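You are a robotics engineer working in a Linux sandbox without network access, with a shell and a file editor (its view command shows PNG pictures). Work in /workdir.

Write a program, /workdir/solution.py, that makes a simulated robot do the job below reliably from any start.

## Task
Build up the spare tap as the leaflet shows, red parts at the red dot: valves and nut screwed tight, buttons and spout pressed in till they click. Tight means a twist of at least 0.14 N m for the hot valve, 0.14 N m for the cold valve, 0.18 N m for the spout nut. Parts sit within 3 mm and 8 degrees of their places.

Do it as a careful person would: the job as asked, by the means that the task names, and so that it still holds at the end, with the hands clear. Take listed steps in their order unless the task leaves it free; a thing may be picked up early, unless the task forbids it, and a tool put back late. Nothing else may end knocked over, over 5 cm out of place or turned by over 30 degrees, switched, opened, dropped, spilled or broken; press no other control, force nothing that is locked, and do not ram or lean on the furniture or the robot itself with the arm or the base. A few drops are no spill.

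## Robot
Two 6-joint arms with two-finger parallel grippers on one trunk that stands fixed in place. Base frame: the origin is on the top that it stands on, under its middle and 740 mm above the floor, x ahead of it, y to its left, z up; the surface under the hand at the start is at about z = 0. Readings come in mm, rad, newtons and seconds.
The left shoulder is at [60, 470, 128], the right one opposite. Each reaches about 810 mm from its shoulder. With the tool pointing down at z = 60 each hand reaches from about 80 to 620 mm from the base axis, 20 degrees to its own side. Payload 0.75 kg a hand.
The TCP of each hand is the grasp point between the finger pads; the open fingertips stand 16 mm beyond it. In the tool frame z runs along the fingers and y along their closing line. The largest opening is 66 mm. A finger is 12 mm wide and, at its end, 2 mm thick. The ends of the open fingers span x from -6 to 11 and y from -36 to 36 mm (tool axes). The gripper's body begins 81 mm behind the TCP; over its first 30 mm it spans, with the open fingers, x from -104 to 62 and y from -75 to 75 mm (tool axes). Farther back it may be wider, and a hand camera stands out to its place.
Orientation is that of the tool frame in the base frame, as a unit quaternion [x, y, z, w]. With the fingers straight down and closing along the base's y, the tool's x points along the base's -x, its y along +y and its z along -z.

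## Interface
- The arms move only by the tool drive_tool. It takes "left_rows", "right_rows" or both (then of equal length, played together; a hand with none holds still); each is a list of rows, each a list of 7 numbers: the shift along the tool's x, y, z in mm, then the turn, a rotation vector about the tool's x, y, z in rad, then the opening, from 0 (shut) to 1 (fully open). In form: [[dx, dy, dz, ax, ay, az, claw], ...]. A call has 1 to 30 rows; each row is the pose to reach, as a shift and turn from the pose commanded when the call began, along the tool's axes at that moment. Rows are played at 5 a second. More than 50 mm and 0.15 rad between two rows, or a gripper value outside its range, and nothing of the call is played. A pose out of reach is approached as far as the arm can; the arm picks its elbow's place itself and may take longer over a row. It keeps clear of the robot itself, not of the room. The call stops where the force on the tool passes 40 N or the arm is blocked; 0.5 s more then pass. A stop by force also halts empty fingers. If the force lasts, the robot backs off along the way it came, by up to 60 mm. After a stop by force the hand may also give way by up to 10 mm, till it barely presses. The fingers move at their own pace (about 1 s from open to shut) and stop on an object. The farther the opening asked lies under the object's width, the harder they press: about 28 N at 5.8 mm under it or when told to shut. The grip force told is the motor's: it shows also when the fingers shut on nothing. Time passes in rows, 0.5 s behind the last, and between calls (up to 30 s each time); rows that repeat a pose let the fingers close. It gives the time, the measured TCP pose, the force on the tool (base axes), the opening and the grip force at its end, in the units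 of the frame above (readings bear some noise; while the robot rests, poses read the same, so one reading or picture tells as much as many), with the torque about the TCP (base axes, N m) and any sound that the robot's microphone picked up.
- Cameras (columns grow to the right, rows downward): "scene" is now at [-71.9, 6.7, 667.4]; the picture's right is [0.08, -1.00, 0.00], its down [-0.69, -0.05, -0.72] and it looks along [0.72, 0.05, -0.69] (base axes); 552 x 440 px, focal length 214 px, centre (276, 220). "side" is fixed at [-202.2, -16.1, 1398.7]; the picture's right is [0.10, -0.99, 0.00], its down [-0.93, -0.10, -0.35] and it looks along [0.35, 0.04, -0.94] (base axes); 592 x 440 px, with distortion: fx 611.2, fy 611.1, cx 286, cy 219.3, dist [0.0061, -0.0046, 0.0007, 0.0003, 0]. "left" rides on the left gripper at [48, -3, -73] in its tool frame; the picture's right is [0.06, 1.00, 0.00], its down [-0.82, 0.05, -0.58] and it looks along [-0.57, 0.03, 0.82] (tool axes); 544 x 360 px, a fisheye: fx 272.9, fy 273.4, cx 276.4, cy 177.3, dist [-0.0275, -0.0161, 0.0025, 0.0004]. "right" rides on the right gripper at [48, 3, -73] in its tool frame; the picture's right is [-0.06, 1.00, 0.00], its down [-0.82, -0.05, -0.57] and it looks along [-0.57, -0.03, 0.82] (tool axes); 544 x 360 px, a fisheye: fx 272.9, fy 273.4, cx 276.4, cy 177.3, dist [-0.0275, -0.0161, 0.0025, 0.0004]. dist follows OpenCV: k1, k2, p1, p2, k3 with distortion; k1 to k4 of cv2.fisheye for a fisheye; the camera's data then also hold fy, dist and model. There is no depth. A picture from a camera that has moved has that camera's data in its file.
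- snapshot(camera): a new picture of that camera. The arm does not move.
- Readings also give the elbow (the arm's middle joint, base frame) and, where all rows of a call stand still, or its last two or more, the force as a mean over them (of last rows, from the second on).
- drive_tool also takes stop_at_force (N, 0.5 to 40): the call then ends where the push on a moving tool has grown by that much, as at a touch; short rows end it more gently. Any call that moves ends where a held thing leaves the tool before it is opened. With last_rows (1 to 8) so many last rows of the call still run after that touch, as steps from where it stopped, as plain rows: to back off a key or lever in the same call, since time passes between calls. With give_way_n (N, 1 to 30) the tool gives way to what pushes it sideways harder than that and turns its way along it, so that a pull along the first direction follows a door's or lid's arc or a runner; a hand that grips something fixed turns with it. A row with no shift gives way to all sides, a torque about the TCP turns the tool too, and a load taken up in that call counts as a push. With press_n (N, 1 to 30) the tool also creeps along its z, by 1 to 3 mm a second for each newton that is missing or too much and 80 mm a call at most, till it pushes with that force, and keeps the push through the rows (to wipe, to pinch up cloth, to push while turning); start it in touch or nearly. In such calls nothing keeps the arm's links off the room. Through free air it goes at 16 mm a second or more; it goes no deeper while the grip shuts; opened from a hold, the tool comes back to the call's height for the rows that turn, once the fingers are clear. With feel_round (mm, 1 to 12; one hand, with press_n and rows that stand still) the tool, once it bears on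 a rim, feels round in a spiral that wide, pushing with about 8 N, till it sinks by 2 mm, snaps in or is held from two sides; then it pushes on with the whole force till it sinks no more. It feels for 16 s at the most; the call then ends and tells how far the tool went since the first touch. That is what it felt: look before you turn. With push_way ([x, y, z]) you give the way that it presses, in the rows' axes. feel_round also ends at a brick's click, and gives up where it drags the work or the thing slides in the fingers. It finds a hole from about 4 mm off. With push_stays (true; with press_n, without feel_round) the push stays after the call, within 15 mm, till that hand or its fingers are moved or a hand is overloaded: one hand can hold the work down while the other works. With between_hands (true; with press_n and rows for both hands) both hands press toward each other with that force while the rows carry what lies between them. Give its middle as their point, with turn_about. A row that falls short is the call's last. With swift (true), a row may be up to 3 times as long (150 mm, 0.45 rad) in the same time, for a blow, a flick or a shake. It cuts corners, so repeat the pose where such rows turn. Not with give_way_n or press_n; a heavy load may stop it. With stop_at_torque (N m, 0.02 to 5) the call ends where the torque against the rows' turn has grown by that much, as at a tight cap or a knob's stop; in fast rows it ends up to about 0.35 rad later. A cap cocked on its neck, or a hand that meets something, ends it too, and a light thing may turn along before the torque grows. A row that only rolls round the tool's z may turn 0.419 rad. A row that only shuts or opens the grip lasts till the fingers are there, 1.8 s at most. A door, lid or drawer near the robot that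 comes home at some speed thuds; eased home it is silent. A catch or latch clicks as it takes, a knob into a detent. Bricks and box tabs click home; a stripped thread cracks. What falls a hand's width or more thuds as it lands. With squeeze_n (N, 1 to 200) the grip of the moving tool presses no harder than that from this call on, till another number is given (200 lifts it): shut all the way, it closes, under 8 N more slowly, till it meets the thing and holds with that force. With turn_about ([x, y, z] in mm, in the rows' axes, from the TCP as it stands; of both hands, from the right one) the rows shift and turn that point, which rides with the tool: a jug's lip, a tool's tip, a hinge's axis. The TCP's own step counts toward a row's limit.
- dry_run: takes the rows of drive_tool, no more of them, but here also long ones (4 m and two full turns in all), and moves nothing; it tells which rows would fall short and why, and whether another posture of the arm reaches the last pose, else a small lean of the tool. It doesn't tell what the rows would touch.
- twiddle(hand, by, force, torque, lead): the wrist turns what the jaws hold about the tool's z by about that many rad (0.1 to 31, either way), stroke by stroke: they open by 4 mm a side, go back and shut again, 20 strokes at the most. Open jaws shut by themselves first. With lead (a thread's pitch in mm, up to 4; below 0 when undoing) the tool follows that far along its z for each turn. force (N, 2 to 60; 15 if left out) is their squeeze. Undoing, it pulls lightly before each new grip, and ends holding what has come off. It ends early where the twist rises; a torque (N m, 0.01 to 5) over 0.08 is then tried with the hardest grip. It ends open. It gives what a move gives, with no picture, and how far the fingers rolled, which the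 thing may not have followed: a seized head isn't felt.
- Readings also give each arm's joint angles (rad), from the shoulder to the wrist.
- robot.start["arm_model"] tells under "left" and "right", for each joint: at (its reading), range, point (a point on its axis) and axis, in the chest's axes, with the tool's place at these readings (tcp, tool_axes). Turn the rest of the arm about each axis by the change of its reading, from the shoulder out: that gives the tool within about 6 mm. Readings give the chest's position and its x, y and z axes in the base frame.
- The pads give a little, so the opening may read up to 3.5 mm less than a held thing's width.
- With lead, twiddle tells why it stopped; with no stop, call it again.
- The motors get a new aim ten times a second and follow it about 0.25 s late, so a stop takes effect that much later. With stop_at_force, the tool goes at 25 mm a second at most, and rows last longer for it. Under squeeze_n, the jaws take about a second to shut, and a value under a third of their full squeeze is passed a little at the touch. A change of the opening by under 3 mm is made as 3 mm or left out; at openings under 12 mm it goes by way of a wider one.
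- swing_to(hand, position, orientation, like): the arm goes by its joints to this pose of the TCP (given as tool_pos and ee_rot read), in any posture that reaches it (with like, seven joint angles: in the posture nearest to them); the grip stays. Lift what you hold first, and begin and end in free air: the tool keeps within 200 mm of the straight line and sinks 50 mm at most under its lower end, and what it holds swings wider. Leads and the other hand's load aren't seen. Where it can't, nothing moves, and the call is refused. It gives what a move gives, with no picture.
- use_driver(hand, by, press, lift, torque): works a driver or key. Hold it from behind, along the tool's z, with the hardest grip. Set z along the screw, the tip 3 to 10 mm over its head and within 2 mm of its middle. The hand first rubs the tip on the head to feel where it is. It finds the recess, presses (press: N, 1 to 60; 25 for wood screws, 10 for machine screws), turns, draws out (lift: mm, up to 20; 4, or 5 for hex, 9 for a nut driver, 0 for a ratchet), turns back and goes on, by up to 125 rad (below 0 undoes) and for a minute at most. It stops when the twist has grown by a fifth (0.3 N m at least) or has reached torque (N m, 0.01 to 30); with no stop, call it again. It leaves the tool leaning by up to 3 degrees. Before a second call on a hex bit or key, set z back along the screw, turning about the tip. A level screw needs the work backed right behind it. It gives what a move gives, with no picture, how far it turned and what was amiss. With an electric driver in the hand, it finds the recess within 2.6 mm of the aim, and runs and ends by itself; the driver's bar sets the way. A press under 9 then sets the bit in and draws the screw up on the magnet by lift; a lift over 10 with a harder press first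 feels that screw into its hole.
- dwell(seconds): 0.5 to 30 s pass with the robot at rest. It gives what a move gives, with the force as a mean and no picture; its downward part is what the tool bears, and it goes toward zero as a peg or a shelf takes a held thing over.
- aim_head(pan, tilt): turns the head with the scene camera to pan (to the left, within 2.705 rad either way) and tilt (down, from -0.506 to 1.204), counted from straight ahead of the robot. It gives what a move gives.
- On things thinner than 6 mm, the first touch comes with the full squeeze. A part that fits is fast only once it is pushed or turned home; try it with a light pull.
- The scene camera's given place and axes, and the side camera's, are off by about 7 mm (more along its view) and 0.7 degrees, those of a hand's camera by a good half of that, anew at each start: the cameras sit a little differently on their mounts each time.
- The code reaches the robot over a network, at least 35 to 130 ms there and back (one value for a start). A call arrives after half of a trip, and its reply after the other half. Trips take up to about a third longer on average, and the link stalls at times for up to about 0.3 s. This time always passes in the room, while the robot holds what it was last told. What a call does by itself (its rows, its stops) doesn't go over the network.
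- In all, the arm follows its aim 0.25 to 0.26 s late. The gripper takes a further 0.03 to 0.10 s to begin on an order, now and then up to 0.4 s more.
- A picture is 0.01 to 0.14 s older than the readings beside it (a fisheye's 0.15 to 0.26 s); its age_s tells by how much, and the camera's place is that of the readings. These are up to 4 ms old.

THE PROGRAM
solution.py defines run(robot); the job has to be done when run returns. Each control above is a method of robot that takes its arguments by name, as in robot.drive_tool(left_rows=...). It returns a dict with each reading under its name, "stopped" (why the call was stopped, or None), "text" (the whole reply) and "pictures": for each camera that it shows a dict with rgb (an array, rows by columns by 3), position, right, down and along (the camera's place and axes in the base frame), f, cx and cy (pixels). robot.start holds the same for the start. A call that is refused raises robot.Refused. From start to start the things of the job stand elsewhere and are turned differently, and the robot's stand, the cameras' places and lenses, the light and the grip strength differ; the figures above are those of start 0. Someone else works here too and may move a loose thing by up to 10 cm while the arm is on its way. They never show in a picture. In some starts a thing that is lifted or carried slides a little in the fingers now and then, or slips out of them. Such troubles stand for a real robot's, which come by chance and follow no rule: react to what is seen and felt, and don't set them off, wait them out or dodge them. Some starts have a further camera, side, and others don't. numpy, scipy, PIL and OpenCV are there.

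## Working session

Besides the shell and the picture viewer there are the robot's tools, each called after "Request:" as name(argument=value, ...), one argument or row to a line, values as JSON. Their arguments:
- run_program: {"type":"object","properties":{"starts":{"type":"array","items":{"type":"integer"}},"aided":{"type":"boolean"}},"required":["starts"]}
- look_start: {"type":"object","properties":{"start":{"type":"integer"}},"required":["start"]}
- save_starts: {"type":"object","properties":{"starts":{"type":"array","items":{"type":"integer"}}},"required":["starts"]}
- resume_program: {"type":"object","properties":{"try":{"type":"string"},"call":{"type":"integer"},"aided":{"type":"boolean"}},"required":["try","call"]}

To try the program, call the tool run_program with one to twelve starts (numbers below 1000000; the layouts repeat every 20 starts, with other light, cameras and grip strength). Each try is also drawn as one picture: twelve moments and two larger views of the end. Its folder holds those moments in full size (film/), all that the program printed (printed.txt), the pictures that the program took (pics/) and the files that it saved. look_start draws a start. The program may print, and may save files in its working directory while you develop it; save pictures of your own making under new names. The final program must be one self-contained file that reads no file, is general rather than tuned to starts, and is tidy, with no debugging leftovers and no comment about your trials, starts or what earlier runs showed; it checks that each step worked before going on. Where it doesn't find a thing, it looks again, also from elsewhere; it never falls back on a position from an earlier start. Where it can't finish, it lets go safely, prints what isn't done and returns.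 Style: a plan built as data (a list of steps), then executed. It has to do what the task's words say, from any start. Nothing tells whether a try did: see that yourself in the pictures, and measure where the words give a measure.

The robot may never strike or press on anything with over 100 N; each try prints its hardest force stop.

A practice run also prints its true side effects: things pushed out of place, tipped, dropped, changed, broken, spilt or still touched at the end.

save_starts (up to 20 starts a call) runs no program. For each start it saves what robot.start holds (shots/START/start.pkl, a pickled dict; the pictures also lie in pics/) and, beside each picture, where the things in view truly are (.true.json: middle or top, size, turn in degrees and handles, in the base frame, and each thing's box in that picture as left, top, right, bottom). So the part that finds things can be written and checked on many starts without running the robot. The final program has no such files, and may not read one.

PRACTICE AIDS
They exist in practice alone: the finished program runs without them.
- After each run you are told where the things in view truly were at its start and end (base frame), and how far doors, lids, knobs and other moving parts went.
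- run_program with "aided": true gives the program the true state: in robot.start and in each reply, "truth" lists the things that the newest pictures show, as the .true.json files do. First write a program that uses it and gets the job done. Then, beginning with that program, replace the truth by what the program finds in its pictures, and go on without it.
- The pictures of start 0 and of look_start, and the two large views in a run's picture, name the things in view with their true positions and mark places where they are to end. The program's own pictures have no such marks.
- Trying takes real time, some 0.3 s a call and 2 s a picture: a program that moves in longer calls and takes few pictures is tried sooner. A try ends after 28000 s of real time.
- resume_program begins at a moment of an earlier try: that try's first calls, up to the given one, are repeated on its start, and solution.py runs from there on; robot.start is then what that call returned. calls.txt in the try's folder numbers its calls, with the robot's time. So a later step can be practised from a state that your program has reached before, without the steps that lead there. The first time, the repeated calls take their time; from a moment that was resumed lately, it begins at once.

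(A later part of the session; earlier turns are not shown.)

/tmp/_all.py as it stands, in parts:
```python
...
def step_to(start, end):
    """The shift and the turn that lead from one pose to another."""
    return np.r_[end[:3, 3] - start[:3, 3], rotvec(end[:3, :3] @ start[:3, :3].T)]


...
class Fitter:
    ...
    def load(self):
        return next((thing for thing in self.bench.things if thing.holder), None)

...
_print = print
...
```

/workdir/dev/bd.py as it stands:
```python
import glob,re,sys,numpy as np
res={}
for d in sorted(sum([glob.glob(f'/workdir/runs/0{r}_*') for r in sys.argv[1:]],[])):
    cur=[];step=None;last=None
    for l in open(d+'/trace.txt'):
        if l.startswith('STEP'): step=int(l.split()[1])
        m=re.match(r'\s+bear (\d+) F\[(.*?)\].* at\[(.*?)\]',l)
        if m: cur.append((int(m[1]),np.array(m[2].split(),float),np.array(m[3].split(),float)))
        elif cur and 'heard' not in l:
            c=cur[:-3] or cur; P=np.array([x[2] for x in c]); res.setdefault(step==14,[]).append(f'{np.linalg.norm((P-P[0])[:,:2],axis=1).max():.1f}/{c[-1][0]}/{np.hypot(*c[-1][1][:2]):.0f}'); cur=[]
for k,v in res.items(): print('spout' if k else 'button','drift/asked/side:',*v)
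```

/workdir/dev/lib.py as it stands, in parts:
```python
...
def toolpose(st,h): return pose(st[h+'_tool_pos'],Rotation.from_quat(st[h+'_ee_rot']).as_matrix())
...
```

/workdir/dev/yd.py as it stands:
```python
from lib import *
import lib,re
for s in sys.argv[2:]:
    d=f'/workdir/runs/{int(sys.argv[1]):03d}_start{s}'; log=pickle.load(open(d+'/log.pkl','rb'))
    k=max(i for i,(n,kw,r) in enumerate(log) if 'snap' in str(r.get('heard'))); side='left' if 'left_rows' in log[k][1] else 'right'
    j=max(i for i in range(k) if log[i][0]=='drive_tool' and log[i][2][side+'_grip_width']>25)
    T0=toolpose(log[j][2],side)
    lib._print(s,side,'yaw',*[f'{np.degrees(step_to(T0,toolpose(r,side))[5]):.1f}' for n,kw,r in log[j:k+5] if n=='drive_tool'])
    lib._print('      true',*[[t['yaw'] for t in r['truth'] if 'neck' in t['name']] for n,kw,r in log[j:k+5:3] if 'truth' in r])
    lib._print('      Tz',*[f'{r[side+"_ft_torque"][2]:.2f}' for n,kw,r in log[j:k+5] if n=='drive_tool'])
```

```bash
cd /workdir; ls -d runs/069*; awk '/^STEP 4/,/^STEP 5/' runs/069_start67/trace.txt | cut -c1-150 | tail -60
```

```text
runs/069_start108
runs/069_start123
runs/069_start130
runs/069_start134
runs/069_start64
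runs/069_start65
runs/069_start66
runs/069_start67
STEP 4 hot valve screwed tight
    choose_hand 0 left lean0 spare20 own0
    travel l c157 to[-14.7 174.   99.9] yaw-60 miss[ 0.8 -0.1  4.6] elbow1.72
  L63 l c158 m0.26 corr[-0.1 -0.1  0.3] F[ 1.7 -1.1  0.3] cpu0.3 | valve m0.24/94 at[-14.8 175.    1.1] tilt[-0. -0.] yaw-1 true[-15.  175.    1.4] -9
  L64 l c160 m0.24 corr[-0.5  0.1  0. ] F[-0.1 -0.3  1.9] cpu0.3 | valve m0.30/150 at[-15.  175.    1.1] tilt[0. 0.] yaw-1 true[-15.  175.    1.4] -90
    trim None c161 miss[ 0.1  0.1 -0.3]
    jaws 0 -> 19.7 grip 27.3
  L65 l c164 m0.26 corr[-0.1  0.   0. ] F[-0.5  0.7 -0.5] cpu0.3 | valve m0.28/118 at[-15.1 174.8   1.1] tilt[0.  0.1] yaw0 true[-15.  175.    1.4] -9
  L66 l c166 m0.27 corr[0.1 0.  0.1] F[ 0.1  0.2 -1.9] cpu0.3 | valve m0.26/117 at[-15.4 175.9  29.2] tilt[ 0.1 -0.2] yaw0 hand[ 1.3 -0.2 45.3] true[-
    travel l c167 to[ 10.3  73.8 130.3] yaw-76 miss[-0.3  0.7 -3.5] elbow1.14
  L67 l c168 m0.25 corr[ 0.3 -0.4  0.3] F[ 1.5 -1.2  0.5] cpu0.3 | valve m0.20/117 at[10.9 73.3 88.7] tilt[-0.4  0.6] yaw-15 hand[ 1.2 -0.2 45.4] true
  L68 l c170 m0.26 corr[ 0.2  0.  -0. ] F[ 0.4 -0.3  0. ] cpu0.2 | valve m0.19/117 at[10.4 74.1 80.5] tilt[0.2 0.4] yaw-15 hand[ 1.  -0.3 45.4] true[1
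    peck c171 step[ -0.5   0.6 -15. ] -> [10.1 75.6 65.1] F[ 2.2 -2.2  0.9]
    peck c172 step[ -0.2  -0.7 -11.1] -> [ 9.7 74.5 56.3] F[ 1.7 -0.7  0.4]
  L69 l c173 m0.27 corr[-0.3  0.1  0.1] F[ 1.7 -0.7  0.4] cpu0.3 | valve m0.20/115 at[ 9.6 74.6 56.4] tilt[-0.6  0.6] yaw-15 hand[ 0.9 -0.1 45.4] true
    roll 2.500 q-2.753 twist 0.04 w19.7 F[-2.1  4.6 -1.8]
    roll -5.600 q2.840 twist -0.03 w31.7 F[-0.1  0.  -0.8]
  L70 l c177 m0.25 corr[-0.5 -0.6  0.2] F[-0.1  0.  -0.8] cpu0.3 | valve m0.20/154 at[ 9.8 74.5 55.4] tilt[-0.2 -0.1] yaw-158 true[10.  75.  54.4] 113
    trim None c178 miss[-0.2  0.3 -1. ]
    jaws 0 -> 19.5 grip 27.0
    roll 5.600 q-2.760 twist 0.04 w19.5 F[ 0.8 -1.9 -0.5]
    roll -5.600 q2.834 twist -0.03 w31.5 F[ 0.1 -1.9  0.1]
  L71 l c184 m0.25 corr[ 0.3 -0.3  0.3] F[ 0.1 -1.9  0.1] cpu0.3 | valve m0.20/147 at[ 9.7 74.7 53.9] tilt[-0.2 -0.1] yaw-117 true[10.  76.  52.4] 154
    trim None c185 miss[ 0.6  0.3 -0.7]
    jaws 0 -> 19.7 grip 27.5
    roll 5.600 q-2.759 twist 0.00 w19.5 F[-0.6  1.3  0. ]
    roll -5.600 q2.828 twist -0.03 w31.5 F[ 0.   1.6 -0.9]
  L72 l c191 m0.25 corr[ 0.1 -0.6  0.2] F[ 0.   1.6 -0.9] cpu0.3 | valve m0.21/148 at[ 9.6 74.9 52.3] tilt[-0.3 -0.1] yaw-78 true[10.  76.  50.4] -167
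    trim None c192 miss[-0.1  0.3 -0. ]
    jaws 0 -> 19.7 grip 26.7
    roll 5.600 q-2.770 twist 0.03 w19.7 F[ 0.7 -1.5  0.6]
    roll -5.600 q2.819 twist -0.00 w31.7 F[ 1.3 -1.   0. ]
  L73 l c198 m0.25 corr[ 0.1 -0.4  0.1] F[ 1.3 -1.   0. ] cpu0.2 | valve m0.22/151 at[ 9.6 75.1 50.5] tilt[-0.2 -0.2] yaw-38 true[10.  76.  49.4] -127
    trim None c202 miss[ 0.7  0.6 -0.7]
    jaws 0 -> 19.5 grip 27.0
    roll 5.600 q-2.766 twist 0.07 w19.3 F[ 0.9 -1.   0.6]
    roll -5.600 q2.829 twist -0.02 w31.5 F[ 1.4 -0.5 -0.1]
  L74 l c208 m0.25 corr[ 0.  -0.6  0. ] F[ 1.4 -0.5 -0.1] cpu0.2 | valve m0.22/149 at[ 9.4 75.1 48.6] tilt[-0.2 -0.1] yaw4 true[ 9.  76.  47.4] -86.0 
    trim None c209 miss[-0.  -0.2 -0.5]
    jaws 0 -> 19.7 grip 26.9
   [212 drive_tool] stopped in row 5 (left hand): the torque grew by the amount asked; the commanded pose is now the measured one
    roll 5.600 q2.039 twist -0.12 w19.7 F[ 2.1 -1.7 -0.1]
    roll -0.700 q2.750 twist -0.03 w35.7 F[ 1.1 -2.9 -0.4]
  L75 l c215 m0.26 corr[-0.  -0.1  0.2] F[ 1.1 -2.9 -0.4] cpu0.3 | valve m0.20/146 at[ 9.4 75.3 48.4] tilt[-0.1 -0.1] yaw-42 true[ 9.  76.  47.4] -132
  L76 l c218 m0.26 corr[ 0.1  0.  -0. ] F[-0.6 -1.2  1.4] cpu0.2 | valve m0.25/181 at[ 9.5 75.2 48.3] tilt[-0.2 -0.2] yaw-42 true[ 9.  76.  47.4] -132
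    trim None c219 miss[ 0.4 -0.5  0. ]
    jaws 0 -> 26.2 grip 27.4
    roll 0.165 q2.579 twist -0.05 w24.6 F[ 2.4 -2.3  0.3]
    roll 0.170 q2.438 twist 0.16 w23.3 F[ 0.3 -0.2  0.3]
    roll 0.090 q2.358 twist 0.25 w23.3 F[ 1.5 -2.2 -0.3]
    roll 0.045 q2.313 twist 0.28 w23.3 F[ 0.9 -2.   0. ]
    roll 0.028 q2.283 twist 0.22 w23.3 F[ 2.1 -4.6 -0.3]
    roll 0.059 q2.240 twist 0.38 w23.3 F[ 2.  -3.9 -0.3]
    roll 0.005 q2.235 twist 0.40 w23.3 F[ 1.2 -4.   0.6]
    roll 0.005 q2.235 twist 0.42 w23.3 F[ 1.4 -3.3  0. ]
  L77 l c232 m0.26 corr[0.5 0.4 0.2] F[-1.2  1.1 -1.6] cpu0.2 | valve m0.16/88 at[ 9.4 75.8 48.7] tilt[ 0.1 -0.1] yaw-51 true[10.  76.  47.4] -142.0 0
checkpoint 5 after call 232
STEP 5 cold valve screwed tight
```

```bash
cd /workdir; ls runs/067_start*/ | grep -v '^L\|^ck' | head -30; cd dev; export OMP_NUM_THREADS=1 OPENBLAS_NUM_THREADS=1; for r in 66 67; do for s in $(ls -d ../runs/0${r}_start* | sed 's/.*start//'); do python3 yd.py $r $s 2>/dev/null | head -2; done; done
```

```text
runs/067_start63/:
calls.txt
film
film.png
log.pkl
pics
printed.txt
solution.py
trace.txt

runs/067_start68/:
calls.txt
film
film.png
log.pkl
pics
printed.txt
solution.py
trace.txt

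runs/067_start70/:
calls.txt
film
film.png
log.pkl
pics
printed.txt
solution.py
trace.txt

104 left yaw 0.0 -0.0 -0.5 0.0 -0.4 -0.6 -0.3 -0.5 -0.4 0.4 0.5 0.4 0.4 0.4
      true [-90.0] [-90.0] [-91.0] [-90.0] [-90.0]
12 left yaw 0.0 0.1 0.2 0.1 -0.0 -0.0 -0.1 -0.1 -0.2 -0.0 -0.1 -0.3 -0.3 0.0 -0.4 -0.4 -0.6 -0.7
      true [-90.0] [-91.0] [-91.0] [-91.0] [-92.0] [-91.0]
19 left yaw 0.0 -0.0 0.1 -0.0 -0.1 -0.2 -0.2 -0.2 -0.4 -0.7 -0.4 -0.2 -0.2 -0.4 -0.3 -0.5
      true [-91.0] [-91.0] [-91.0] [-92.0] [-91.0] [-91.0]
46 left yaw 0.0 0.1 0.1 0.1 0.1 -0.1 -0.1 -0.1 -0.2 -0.1 -0.1 -0.5 -0.5 -0.5
      true [-89.0] [-89.0] [-90.0] [-90.0] [-90.0]
48 right yaw 0.0 0.1 0.4 0.2 0.5 0.5 0.5 0.4 0.7 0.5 0.5 0.5 0.3 0.5 0.9 1.0 1.0
      true [-90.0] [-89.0] [-89.0] [-89.0] [-89.0] [-89.0]
50 left yaw 0.0 -0.0 0.1 0.2 0.2 -0.0 -0.0 -0.0 0.2 0.2 0.1 0.1 0.2 0.2 0.2 0.3 0.3 0.3 0.3 -0.1
      true [-179.0] [-179.0] [-179.0] [-179.0] [-179.0] [-179.0] [-178.0]
51 left yaw 0.0 -0.0 -0.4 -0.4 -0.6 -0.8 -0.8 -1.0 -1.0 -1.3 -1.0 -1.1 -1.4 -1.4 -1.4
      true [-91.0] [-91.0] [-92.0] [-92.0] [-92.0]
54 left yaw 0.0 -0.0 -0.2 0.3 0.3 0.0 0.0 0.0 0.0 -0.1 0.0 -0.3 -0.2 -0.2 -0.2 -0.2 -0.3 -0.3 -0.3 -0.2 -0.1
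      true [-179.0] [-179.0] [-179.0] [-179.0] [-179.0] [-179.0] [-179.0]
63 left yaw 0.0 0.1 -0.3 -0.6 -0.3 -0.2 -0.4 -0.3 -0.5 -0.5 -0.3 -0.4 -0.4 -0.3
      true [-90.0] [-91.0] [-91.0] [-91.0] [-91.0]
70 left yaw 0.0 0.0 0.3 0.1 -0.0 0.1 -0.0 0.2 -0.0 -0.1 -0.1 -0.6 -0.8
      true [-89.0] [-89.0] [-89.0] [-89.0] [-89.0]
71 left yaw 0.0 0.1 0.3 0.3 0.0 0.0 -0.0 0.1 -0.1 -0.1 -0.1 0.0 0.0 0.1 0.3 -0.4 -0.4 -0.3
      true [-89.0] [-89.0] [-89.0] [-89.0] [-89.0] [-89.0]
74 left yaw 0.0 -0.1 -0.1 -0.5 -0.5 -0.5 -0.7 -0.7 -0.6 -0.6 -0.3 -0.3 0.0 0.0 0.2 0.4 -0.3 -0.4 -0.4
      true [-90.0] [-90.0] [-90.0] [-90.0] [-90.0] [-90.0] [-90.0]
90 left yaw 0.0 -0.0 -0.1 -0.1 -0.4 -0.4 -0.4 -0.3 -0.1 -0.1 0.1 0.0 0.4 0.6 0.6 0.4 0.4
      true [-90.0] [-91.0] [-91.0] [-90.0] [-90.0] [-90.0]
91 left yaw 0.0 -0.1 -0.4 -0.8 -0.8 -0.8 -0.8 -0.7 -0.7 -0.7 -0.2 -0.0 -0.4 -0.6 -0.7 -0.9
      true [-90.0] [-90.0] [-90.0] [-90.0] [-90.0] [-90.0]
94 left yaw 0.0 -0.0 -0.1 -0.1 -0.1 -0.3 -0.3 -0.3 -0.4 -0.6 -0.8 -0.8 -0.9
      true [-89.0] [-89.0] [-89.0] [-89.0] [-89.0]
```

```bash
cd /workdir; grep -n -A12 'def bear' dev/old6/d_arm.py; grep -n -A12 'def press(' dev/old6/h_skills.py; grep -n -A10 'def bear' runs/067_start63/solution.py;  grep -n -A12 'def press(' runs/067_start63/solution.py; cd dev; export OMP_NUM_THREADS=1 OPENBLAS_NUM_THREADS=1; for r in 68 69; do for s in $(ls -d ../runs/0${r}_start* | sed 's/.*start//'); do python3 yd.py $r $s 2>/dev/null | head -2; done; done; cd ..; for r in 66 67 68; do python3 dev/bd.py $r; done; grep bear runs/069_start66/trace.txt | tail -15
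```

```text
278:    def bear(self, force, point, start):
279-        """Moves the aim toward where a point of the tool's frame bears just this force, given in the base's axes.
280-        About the vertical, the tool doesn't give way but turns back toward a pose."""
281-        tool, rates = self.linkage.forward(self.joints)
282-        lever = tool[:3, :3] @ point / 1000
283-        missing = np.r_[(force - self.force) / 1000, np.cross(lever, force) - self.torque]
284-        missing[5] = -14 * self.miss(start, point)[5]
285-        self.play([self.aim - 0.6 * missing @ rates / STIFFNESS] * 2)
286-
287-    def roll(self, angle, sink=0.0, rate=0.4, **options):
288-        """Turns the tool about its z axis and sinks along it. Tells whether something stopped it."""
289-        count = int(np.ceil(abs(angle) / rate + 1e-6))
290-        rows = [np.array([0, 0, sink, 0, 0, angle]) * min(row / count, 1) for row in range(1, count + 2)]
591:    def press(self, point):
592-        """Presses down harder and harder with a point of the tool's frame, till something clicks."""
593-        arm, start = self.arm, self.arm.tool()
594-        for force in np.arange(4, 36, 1.5):
595-            arm.bear(force * Z, point, start)
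596-            if self.clicked() or np.linalg.norm(arm.miss(start, point)[:3]) > 9:
597-                break
598-        for share in (0.5, 0.1, 0):
599-            arm.bear(share * force * Z, point, arm.tool())
600-
601-    def press_button(self, part, port):
602-        self.lay_in(part, port)
603-        arm, tips = self.arm, np.array([3.2, 0, TIP])
871:    def bear(self, force, point, start):
872-        """Moves the aim toward where a point of the tool's frame bears just this force, given in the base's axes.
873-        About the vertical, the tool doesn't give way but turns back toward a pose."""
874-        tool, rates = self.linkage.forward(self.joints)
875-        lever = tool[:3, :3] @ point / 1000
876-        missing = np.r_[(force - self.force) / 1000, np.cross(lever, force) - self.torque]
877-        missing[5] = -14 * self.miss(start, point)[5]
878-        self.play([self.aim - 0.6 * missing @ rates / STIFFNESS] * 2)
879-
880-    def roll(self, angle, sink=0.0, rate=0.4, **options):
881-        """Turns the tool about its z axis and sinks along it. Tells whether something stopped it."""
1955:    def press(self, point):
1956-        """Presses down harder and harder with a point of the tool's frame, till something clicks."""
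1957-        arm, start = self.arm, self.arm.tool()
1958-        for force in np.arange(4, 36, 1.5):
1959-            arm.bear(force * Z, point, start)
1960-            if self.clicked() or np.linalg.norm(arm.miss(start, point)[:3]) > 9:
1961-                break
1962-        for share in (0.5, 0.1, 0):
1963-            arm.bear(share * force * Z, point, arm.tool())
1964-
1965-    def press_button(self, part, port):
1966-        self.lay_in(part, port)
1967-        arm, tips = self.arm, np.array([3.2, 0, TIP])
131 left yaw 0.0 0.0 -0.1 -0.2 0.1 0.2 0.1 0.1 0.1 0.3 0.0 0.0 0.0 0.0 0.1 0.4 0.4 0.4 0.6
      true [-178.0] [-178.0] [-178.0] [-177.0] [-177.0] [-177.0] [-177.0]
60 left yaw 0.0 0.0 0.2 0.2 -0.2 0.2 0.3 0.2 -0.0 0.3 0.3 0.3 0.3 0.2 0.2 0.2 0.2 0.2 0.1 0.1
      true [-179.0] [-179.0] [-179.0] [-179.0] [-179.0] [-179.0] [-179.0]
61 left yaw 0.0 -0.0 -0.2 -0.1 -0.1 -0.1 -0.3 -0.3 -0.5 -0.2 -0.0 -0.0 -0.4 -0.4
      true [-91.0] [-91.0] [-91.0] [-91.0] [-91.0]
62 left yaw 0.0 0.0 0.0 0.0 0.0 0.0 0.0 0.0 0.0 0.0 0.0 0.0 0.0 0.0 0.0 0.0 0.0 0.0 0.0
      true [-177.0] [-177.0] [-177.0] [-177.0] [-177.0] [-176.0] [-176.0]
72 left yaw 0.0 -60.6 -60.6 -60.6 -60.5
      true [-172.0] [177.0] [177.0]
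83 left yaw 0.0 0.0 -0.1 -0.0 -0.1 0.1 0.1 0.2 0.2 0.2 0.1 0.1 -0.1 -0.1 0.2 0.2 0.2 0.1 0.2 0.2 0.1 0.1 0.1 -0.1
      true [-179.0] [-179.0] [-179.0] [-179.0] [-179.0] [-179.0] [-179.0] [-179.0]
85 left yaw 0.0 -0.2 0.3 0.2 0.2 0.4 0.4 0.2 -0.0 0.2 0.6 0.5 0.4 -0.1 -0.3 -0.4
      true [-89.0] [-89.0] [-89.0] [-89.0] [-89.0] [-89.0]
88 left yaw 0.0 0.0 -0.1 0.1 -0.3 -0.3 -0.4 -0.4 -0.2 -0.2 -0.2 -0.2 -0.2 -0.4 -0.5 -0.2 -0.2 -0.1 -0.4 -0.5 -0.4 -0.4 -0.2
      true [-177.0] [-177.0] [-177.0] [-177.0] [-177.0] [-177.0] [-177.0] [-177.0]
130 right yaw 0.0 0.0 0.6 0.8 0.9 0.6 0.7 0.7 0.8 0.8 0.7 0.6 0.7 0.5 0.1 0.0 -0.0 0.1 -0.1
      true [-89.0] [-89.0] [-89.0] [-89.0] [-89.0] [-92.0] [-92.0]
134 left yaw 0.0 0.0 -0.2 -0.1 0.0 -0.1 -0.1 -0.1 -0.2 -0.2 0.1 0.1 0.1 0.1 0.1 0.1 -0.3 -0.3 -0.3 -0.3 -0.4 -0.3
      true [-179.0] [-179.0] [-179.0] [-179.0] [-179.0] [-179.0] [-179.0] [-179.0]
65 left yaw 0.0 0.1 0.2 0.3 0.7 0.4 0.6 0.1 0.1 0.0 0.4 0.3 0.4 0.7 0.5 0.4 0.5 0.4
      true [-88.0] [-88.0] [-87.0] [-88.0] [-88.0] [-88.0]
66 right yaw 0.0 0.0 0.2 -0.1 0.2 0.2 0.2 0.7 0.7 0.5 0.4 0.1 -0.0 0.0 0.2 0.2 0.5 0.5 0.1
      true [-90.0] [-90.0] [-90.0] [-90.0] [-91.0] [-95.0] [-95.0]
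67 left yaw 0.0 0.0 0.1 0.1 -0.0 -0.2 -0.2 -0.0 0.1 -0.2 0.0 -0.2 0.1 -0.2 -0.4 -0.4 -0.4 -0.3 -0.3 -0.2 -0.2 -0.3
      true [-177.0] [-177.0] [-177.0] [-177.0] [-176.0] [-176.0] [-176.0] [-176.0]
button drift/asked/side: 1.0/16/4 1.2/20/2 1.4/22/3 1.1/22/2 0.7/16/1 1.0/13/2 0.6/18/0 0.8/22/6 0.3/16/2 4.7/16/1 0.8/16/2 1.2/18/3 2.0/20/1 0.5/16/2 0.7/18/4 0.7/19/1
spout drift/asked/side: 3.1/13/0 4.2/19/7 4.1/16/6 1.5/13/3 1.1/18/3 3.2/14/5
button drift/asked/side: 0.5/22/2 0.4/13/3 0.7/19/5 1.6/24/1 3.8/16/2 1.3/18/4 3.5/16/3 1.0/22/2 0.6/13/4 2.4/18/0 1.0/19/2 1.1/14/2 2.6/13/1 1.2/14/3
spout drift/asked/side: 1.9/13/1 0.8/12/5 1.9/19/6 1.3/20/2 2.4/18/2 2.0/16/0 1.4/12/4
button drift/asked/side: 0.6/20/6 0.9/16/1 2.0/16/2 0.5/18/1 0.5/24/0 0.7/14/2 0.9/14/1 0.8/16/3 0.4/14/1 0.8/19/3 0.9/22/1 0.8/24/1 0.6/16/1 0.7/14/0 0.6/20/1 2.9/6/1 8.0/8/3 0.9/22/3
spout drift/asked/side: 2.7/13/3 1.3/16/4
    bear 4 F[-1.4 -2.8  3.1] T[-0.1  0.5  0.3] at[ 10.8   0.1 195.7] w16.9
    bear 6 F[-1.  -0.7  5.6] T[ 0.2 -0.2 -0.4] at[ 10.5   0.3 195.5] w16.9
    bear 7 F[-2.  -0.9  7.3] T[ 0.9 -0.9  0.7] at[ 10.6   0.3 195.5] w16.9
    bear 8 F[-1.8 -1.8  9.4] T[-1.  -0.6 -0.1] at[ 10.2   0.7 195.1] w16.9
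    bear 10 F[-1.4 -1.4  9.5] T[ 0.5 -1.2 -0.7] at[  9.1   1.3 195. ] w16.9
    bear 12 F[ 0.   0.2 10.1] T[ 0.2 -1.1 -0.1] at[  8.9   1.3 195. ] w16.9
    bear 13 F[ 0.5 -0.2 12.8] T[ 0.6 -1.6  0.4] at[  8.7   2.1 194.9] w16.9
    bear 14 F[ 0.2 -0.1 14.2] T[ 0.9 -1.1  0.5] at[  8.6   2.3 194.9] w16.9
    bear 16 F[-0.2  0.6 15. ] T[ 1.  -1.5  0.5] at[  9.3   2.  194.6] w16.9
    bear 18 F[-1.   1.1 17.1] T[ 0.8 -1.  -0.3] at[  9.2   2.  194.4] w16.9
    bear 19 F[-1.2  1.2 15.4] T[-0.4  0.3 -0.8] at[  8.1   1.6 190.2] w15.4
    bear 20 F[ 1.6  4.9 18.2] T[ 1.1 -0.4  0.2] at[  4.9   3.9 188.5] w15.1
    bear 10 F[ 1.8  1.5 13.1] T[-0.9 -1.2  0.3] at[  5.1   3.9 188.4] w15.1
    bear 2 F[0.5 0.8 3.5] T[ 1.6 -0.9  0. ] at[  6.5   3.8 188.5] w15.1
    bear 0 F[ 0.9  1.6 -0.3] T[-0.9 -0.3 -0.3] at[  6.5   3.7 188.6] w15.1
```

```bash
cd /workdir/dev; export OMP_NUM_THREADS=1 OPENBLAS_NUM_THREADS=1; cat > ye.py <<'E'
from lib import *
import lib
for a in sys.argv[1:]:
    r_,s=a.split('_'); d=f'/workdir/runs/{int(r_):03d}_start{s}'; log=pickle.load(open(d+'/log.pkl','rb'))
    k=max(i for i,(n,kw,r) in enumerate(log) if 'snap' in str(r.get('heard'))); side='left' if 'left_rows' in log[k][1] else 'right'
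    j=max(i for i in range(k) if log[i][0]=='drive_tool' and log[i][2][side+'_grip_width']>25)
    T0=toolpose(log[j+2][2],side); lib._print(a)
    for i in range(max(j+2,k-4),k+6):
        n,kw,r=log[i]; t=[t for t in r.get('truth',[]) if 'neck' in t['name']]; st=step_to(T0,toolpose(r,side))
        lib._print(' ',i-k,st[:3],np.degrees(st[3:]),'w',r[side+'_grip_width'],'F',r[side+'_ft_force'],t and (t[0]['centre'],t[0]['yaw'],t[0]['tilt']),str(r.get('heard') or '')[:40])
E
python3 ye.py 69_66 69_130 66_12
```

```text
69_66
  -4 [-1.2  2.7 -0.4] [-0.6  0.4  0.1] w 16.9 F [0.2, -0.1, 14.2] ([265.0, -19.0, 153.0], -90.0, 1) 
  -3 [-0.5  2.5 -0.5] [-0.7  1.1 -0.1] w 16.9 F [-0.2, 0.6, 15.0] ([266.0, -18.0, 154.0], -91.0, 1) 
  -2 [-0.6  2.5 -0.7] [-0.6  1.3 -0.3] w 16.9 F [-1.0, 1.1, 17.1] ([266.0, -18.0, 153.0], -91.0, 1) 
  -1 [-1.7  2.3 -4.4] [-0.8  3.2 -0.2] w 15.4 F [-1.2, 1.2, 15.4] ([264.0, -17.0, 152.0], -94.0, 2) 
  0 [-4.9  4.7 -6. ] [-0.9  3.8 -0.1] w 15.1 F [1.6, 4.9, 18.2] ([261.0, -16.0, 151.0], -95.0, 3) snap
  1 [-4.7  4.7 -6. ] [-0.8  4.1 -0.1] w 15.1 F [1.8, 1.5, 13.1] ([262.0, -16.0, 151.0], -95.0, 3) 
  2 [-3.2  4.5 -5.7] [-0.4  4.5  0.3] w 15.1 F [0.5, 0.8, 3.5] ([262.0, -16.0, 152.0], -95.0, 2) 
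  3 [-3.1  4.4 -5.6] [-0.4  4.4  0.3] w 15.1 F [0.9, 1.6, -0.3] ([262.0, -16.0, 152.0], -95.0, 2) 
  4 [-0.9  4.3 -4.6] [-0.3  4.6 -0.1] w 24.1 F [0.3, 0.0, -0.4] ([267.0, -16.0, 153.0], -95.0, 0) 
  5 [ -8.7 -39.4  -0.8] [0.1 4.4 0.2] w 24.1 F [2.0, 2.9, -1.5] ([267.0, -16.0, 153.0], -95.0, 0) 
69_130
  -4 [-1.1  1.1 -0.9] [-0.4  0.3  0.1] w 17.1 F [-2.3, -0.2, 16.5] ([315.0, -20.0, 153.0], -89.0, 1) 
  -3 [-2.1  2.  -1. ] [-0.4  0.2  0. ] w 17.1 F [-1.0, 0.1, 14.7] ([314.0, -19.0, 153.0], -89.0, 2) 
  -2 [-3.1  2.6 -1.4] [-0.6  0.2  0.1] w 17.1 F [0.0, -0.2, 15.3] ([314.0, -19.0, 152.0], -89.0, 2) 
  -1 [-4.2  3.1 -2.6] [-0.6  1.2 -0.1] w 17.1 F [0.0, 1.4, 16.5] ([313.0, -19.0, 151.0], -90.0, 3) 
  0 [-4.6  2.9 -6.5] [-0.8  3.4 -0.5] w 15.7 F [1.9, 1.5, 16.7] ([311.0, -19.0, 151.0], -92.0, 3) snap
  1 [-4.3  3.  -6.6] [-0.7  4.1 -0.5] w 15.7 F [0.5, 3.0, 14.0] ([311.0, -19.0, 151.0], -92.0, 3) 
  2 [-3.   2.8 -6.6] [-0.1  4.4 -0.6] w 15.7 F [1.5, -0.1, 5.2] ([311.0, -19.0, 151.0], -92.0, 3) 
  3 [-3.2  2.8 -6.6] [-0.1  4.6 -0.5] w 15.7 F [1.7, 2.8, 0.5] ([311.0, -19.0, 151.0], -92.0, 3) 
  4 [-1.9  2.3 -5.9] [ 0.3  4.6 -0.7] w 24.8 F [0.9, 1.7, -0.1] ([315.0, -19.0, 153.0], -92.0, 1) 
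  5 [ -9.3 -42.4  -3.3] [ 0.6  4.2 -0.5] w 24.5 F [1.8, 1.9, 0.1] ([317.0, -19.0, 153.0], -92.0, 0) 
66_12
  -4 [-1.9 -1.4 -0.4] [ 0.8 -1.  -0.3] w 16.8 F [-0.3, 1.9, 10.3] ([218.0, -20.0, 155.0], -91.0, 1) 
  -3 [-2.  -1.5 -0.4] [ 0.9 -1.1 -0.3] w 16.8 F [-0.8, 0.7, 13.6] ([218.0, -20.0, 155.0], -91.0, 1) 
  -2 [-2.7 -1.8 -0.6] [ 1.  -1.3 -0.6] w 16.8 F [-0.9, -0.4, 19.1] ([218.0, -20.0, 154.0], -92.0, 0) 
  -1 [-3.8 -2.  -0.6] [ 1.  -1.5 -0.6] w 16.8 F [0.9, -0.2, 12.7] ([217.0, -20.0, 154.0], -92.0, 0) 
  0 [-3.1 -1.5 -1.4] [ 1.2 -1.2 -0.2] w 16.8 F [-4.1, 5.7, 20.8] ([217.0, -19.0, 154.0], -91.0, 0) snap
  1 [-3.6 -1.3 -1.6] [ 1.  -1.  -0.6] w 16.8 F [-0.3, 3.1, 9.5] ([217.0, -19.0, 153.0], -91.0, 0) 
  2 [-3.6 -1.2 -1.7] [ 1.  -1.  -0.6] w 16.8 F [1.0, -0.3, 6.1] ([217.0, -19.0, 153.0], -91.0, 0) 
  3 [-3.6 -1.3 -1.8] [ 0.6 -1.  -0.8] w 16.8 F [-1.1, 1.2, -0.4] ([217.0, -19.0, 153.0], -91.0, 0) 
  4 [-4.3 -1.7 -1.3] [ 0.5 -0.8 -0.9] w 25.7 F [1.2, -1.0, -0.8] ([217.0, -19.0, 153.0], -91.0, 0) 
  5 [-11.6  43.    1.7] [ 0.2 -0.8 -1.2] w 25.7 F [1.3, -2.4, -0.3] ([217.0, -19.0, 153.0], -91.0, 0) 
```

```bash
cd /workdir; mkdir -p dev/old7; cp src/*.py dev/old7/; awk 'length>120{print FILENAME":"FNR": "length}' src/*.py | wc -l; awk 'length>120{print FILENAME":"FNR":"$0}' src/*.py; cat dev/ed.py
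```

```text
31
src/c_kit.py:22:        solids += [box(-9.5, 46, 94.6 * side, 106.9 * side, 0, 15.6), box(24.5, 43.7, 22.3 * side, 49.8 * side, 0, 26.1)]
src/c_kit.py:82:SHAPES.update({f"{kind} stand": [rod(0 * Z, stand.height * Z, stand.radius, outline=False)] for kind, stand in STANDS.items()})
src/c_kit.py:83:SKINS = {kind: np.concatenate([apply(solid.frame, solid.skin()) for solid in solids]) for kind, solids in SHAPES.items()}
src/c_kit.py:101:    return [Block((np.array(corners) + Y * opening / 2) * [1, side, 1]) for corners in FINGER_BLOCKS for side in (1, -1)]
src/c_kit.py:106:    return np.vstack([line_samples(a, b, np.zeros(3), np.array([48, 0, -73]), 0.015) for a, b in lines]).reshape(-1, 3, 3)
src/d_arm.py:58:        return joints is not None and ((joints > self.limits[:, 0] + margin) & (joints < self.limits[:, 1] - margin)).all()
src/d_arm.py:149:            step, _ = settle(edges, -edges.rates(picture.eye[:3, 3]), np.linalg.inv(doubt), step_to(picture.eye, told), widths)
src/d_arm.py:299:        """Makes up a miss by way of a tilt about the point: joints that slide stop better than joints that stick start."""
src/d_arm.py:306:        """Brings a point of the tool's frame as near to its goal as asked, sideways and in height; later, half as near."""
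src/d_arm.py:309:            if np.hypot(*miss[:2]) < slack * within and abs(miss[2]) < slack * leeway and np.linalg.norm(miss[3:]) < 0.025:
src/e_bench.py:70:        found = {thing: visible_edges(self.picture, thing.solids, self.where(thing), self.scenery(thing)) for thing in things}
src/e_bench.py:77:            self.picture.eye = inverse(nudge(search([(self.picture, rows)], eye, self.camera_doubt), eye)) @ self.expected
src/e_bench.py:99:                rates += [own @ turning(self.frame(thing)), own[:, :3] @ (edges.points[owner == i] - eye).mean(0)[:, None]]
src/e_bench.py:148:            doubt = self.calibration.doubt + block_diag(spread([slide, slide, 0], [0, 0, slide / 5]), np.zeros((30, 30)))
src/f_room.py:34:        self.ends = np.concatenate([fingertips(0), *(apply(thing.place, thing.skin) for thing in things if thing.holder is arm)])
src/f_room.py:79:                routes.append((min(self.gaps(arm.calibration.tool(arm, joints), opening).min() for joints in path), path))
src/g_finding.py:55:    return Find(stepped(place, step), np.dot(matches, samples) / (sum(samples) + 8), sum(samples), rough_doubt(part.kind) / 3)
src/g_finding.py:189:    places = distinct(part, [laid_down(part, place) for place in places if apply(place, part.skin)[:, 2].min() < 12], 4, 8)
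src/h_skills.py:51:    """Those grips that can come straight down on the part as it lies, raised so that the fingertips clear the ground."""
src/h_skills.py:166:        doubt = part.loosened(spread([0.5, 0.1, 0.5], [8 if part.kind in RINGS else 1, 8, 2]) + 9 * np.outer(axis, axis))
src/h_skills.py:223:        if len(pictures) > 1 and find.match > (FAINT_MATCH if port is not None and self.sits(part, port) else FAIR_MATCH):
src/h_skills.py:288:        costs = [room.awkwardness([self.spot(port, height, yaw) @ inverse(in_hand) for height in (fit.top + 10, fit.stages[-1])],
src/h_skills.py:289:                                  HOLDS[part.kind].width + 9) + 20 * abs(wrap(yaw)) * (part.kind == "spout") for yaw in yaws]
src/h_skills.py:298:            return grip.cost + room.awkwardness(tools, opening) + 200 * room.snags(tools[0], grip.hold.width, opening) ** 0.5
src/h_skills.py:371:            return room.awkwardness([tool, raised(tool, 60)], arm.width + 9) + 400 * (tilt_of(place) if stands else lying)
src/h_skills.py:374:            handy = any(other.reaches(spot) and other.reaches(self.spot(port, 60)[:3, 3]) for other in self.bench.arms.values())
src/h_skills.py:375:            return np.hypot(spot[0] + 60, spot[1] - 2 * port) + max(space - room.tree.query(spot + 15 * Z)[0], 0) ** 2 - 800 * handy
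src/h_skills.py:441:        """How far the part's foot is beside and above a height in a port, in mm, and how far it is askew, in degrees."""
src/h_skills.py:475:                    step = step * [0.6, 0.6, 0, 0.3, 0.3, 0.3] + np.r_[np.clip(arm.force[2] / 4 - 1.5, -1.5, 1.5) * Z, 0, 0, 0]
src/h_skills.py:511:            self.arm.trim(raised(goal, rim + 1.7 - self.room().lowest(goal)), part.place[:3, 3], within, leeway=within + 0.4)
src/h_skills.py:521:        grip, _ = self.best_grip(self.arm, part, [grip_from_above(part.kind, yaw + turn) for turn in (-1.7, -1.3, 1.3, 1.7)])
def edit(path, pairs):
    path='/workdir/'+path; s=open(path).read()
    for a,b in pairs:
        if isinstance(a,tuple):
            assert s.count(a[0])==1,(path,a,s.count(a[0]))
            i=s.index(a[0]); j=s.index(a[1],i+1) if a[1] else len(s); s=s[:i]+b+s[j:]
        else:
            assert s.count(a)==1,(path,a,s.count(a)); s=s.replace(a,b)
    open(path,'w').write(s)
```

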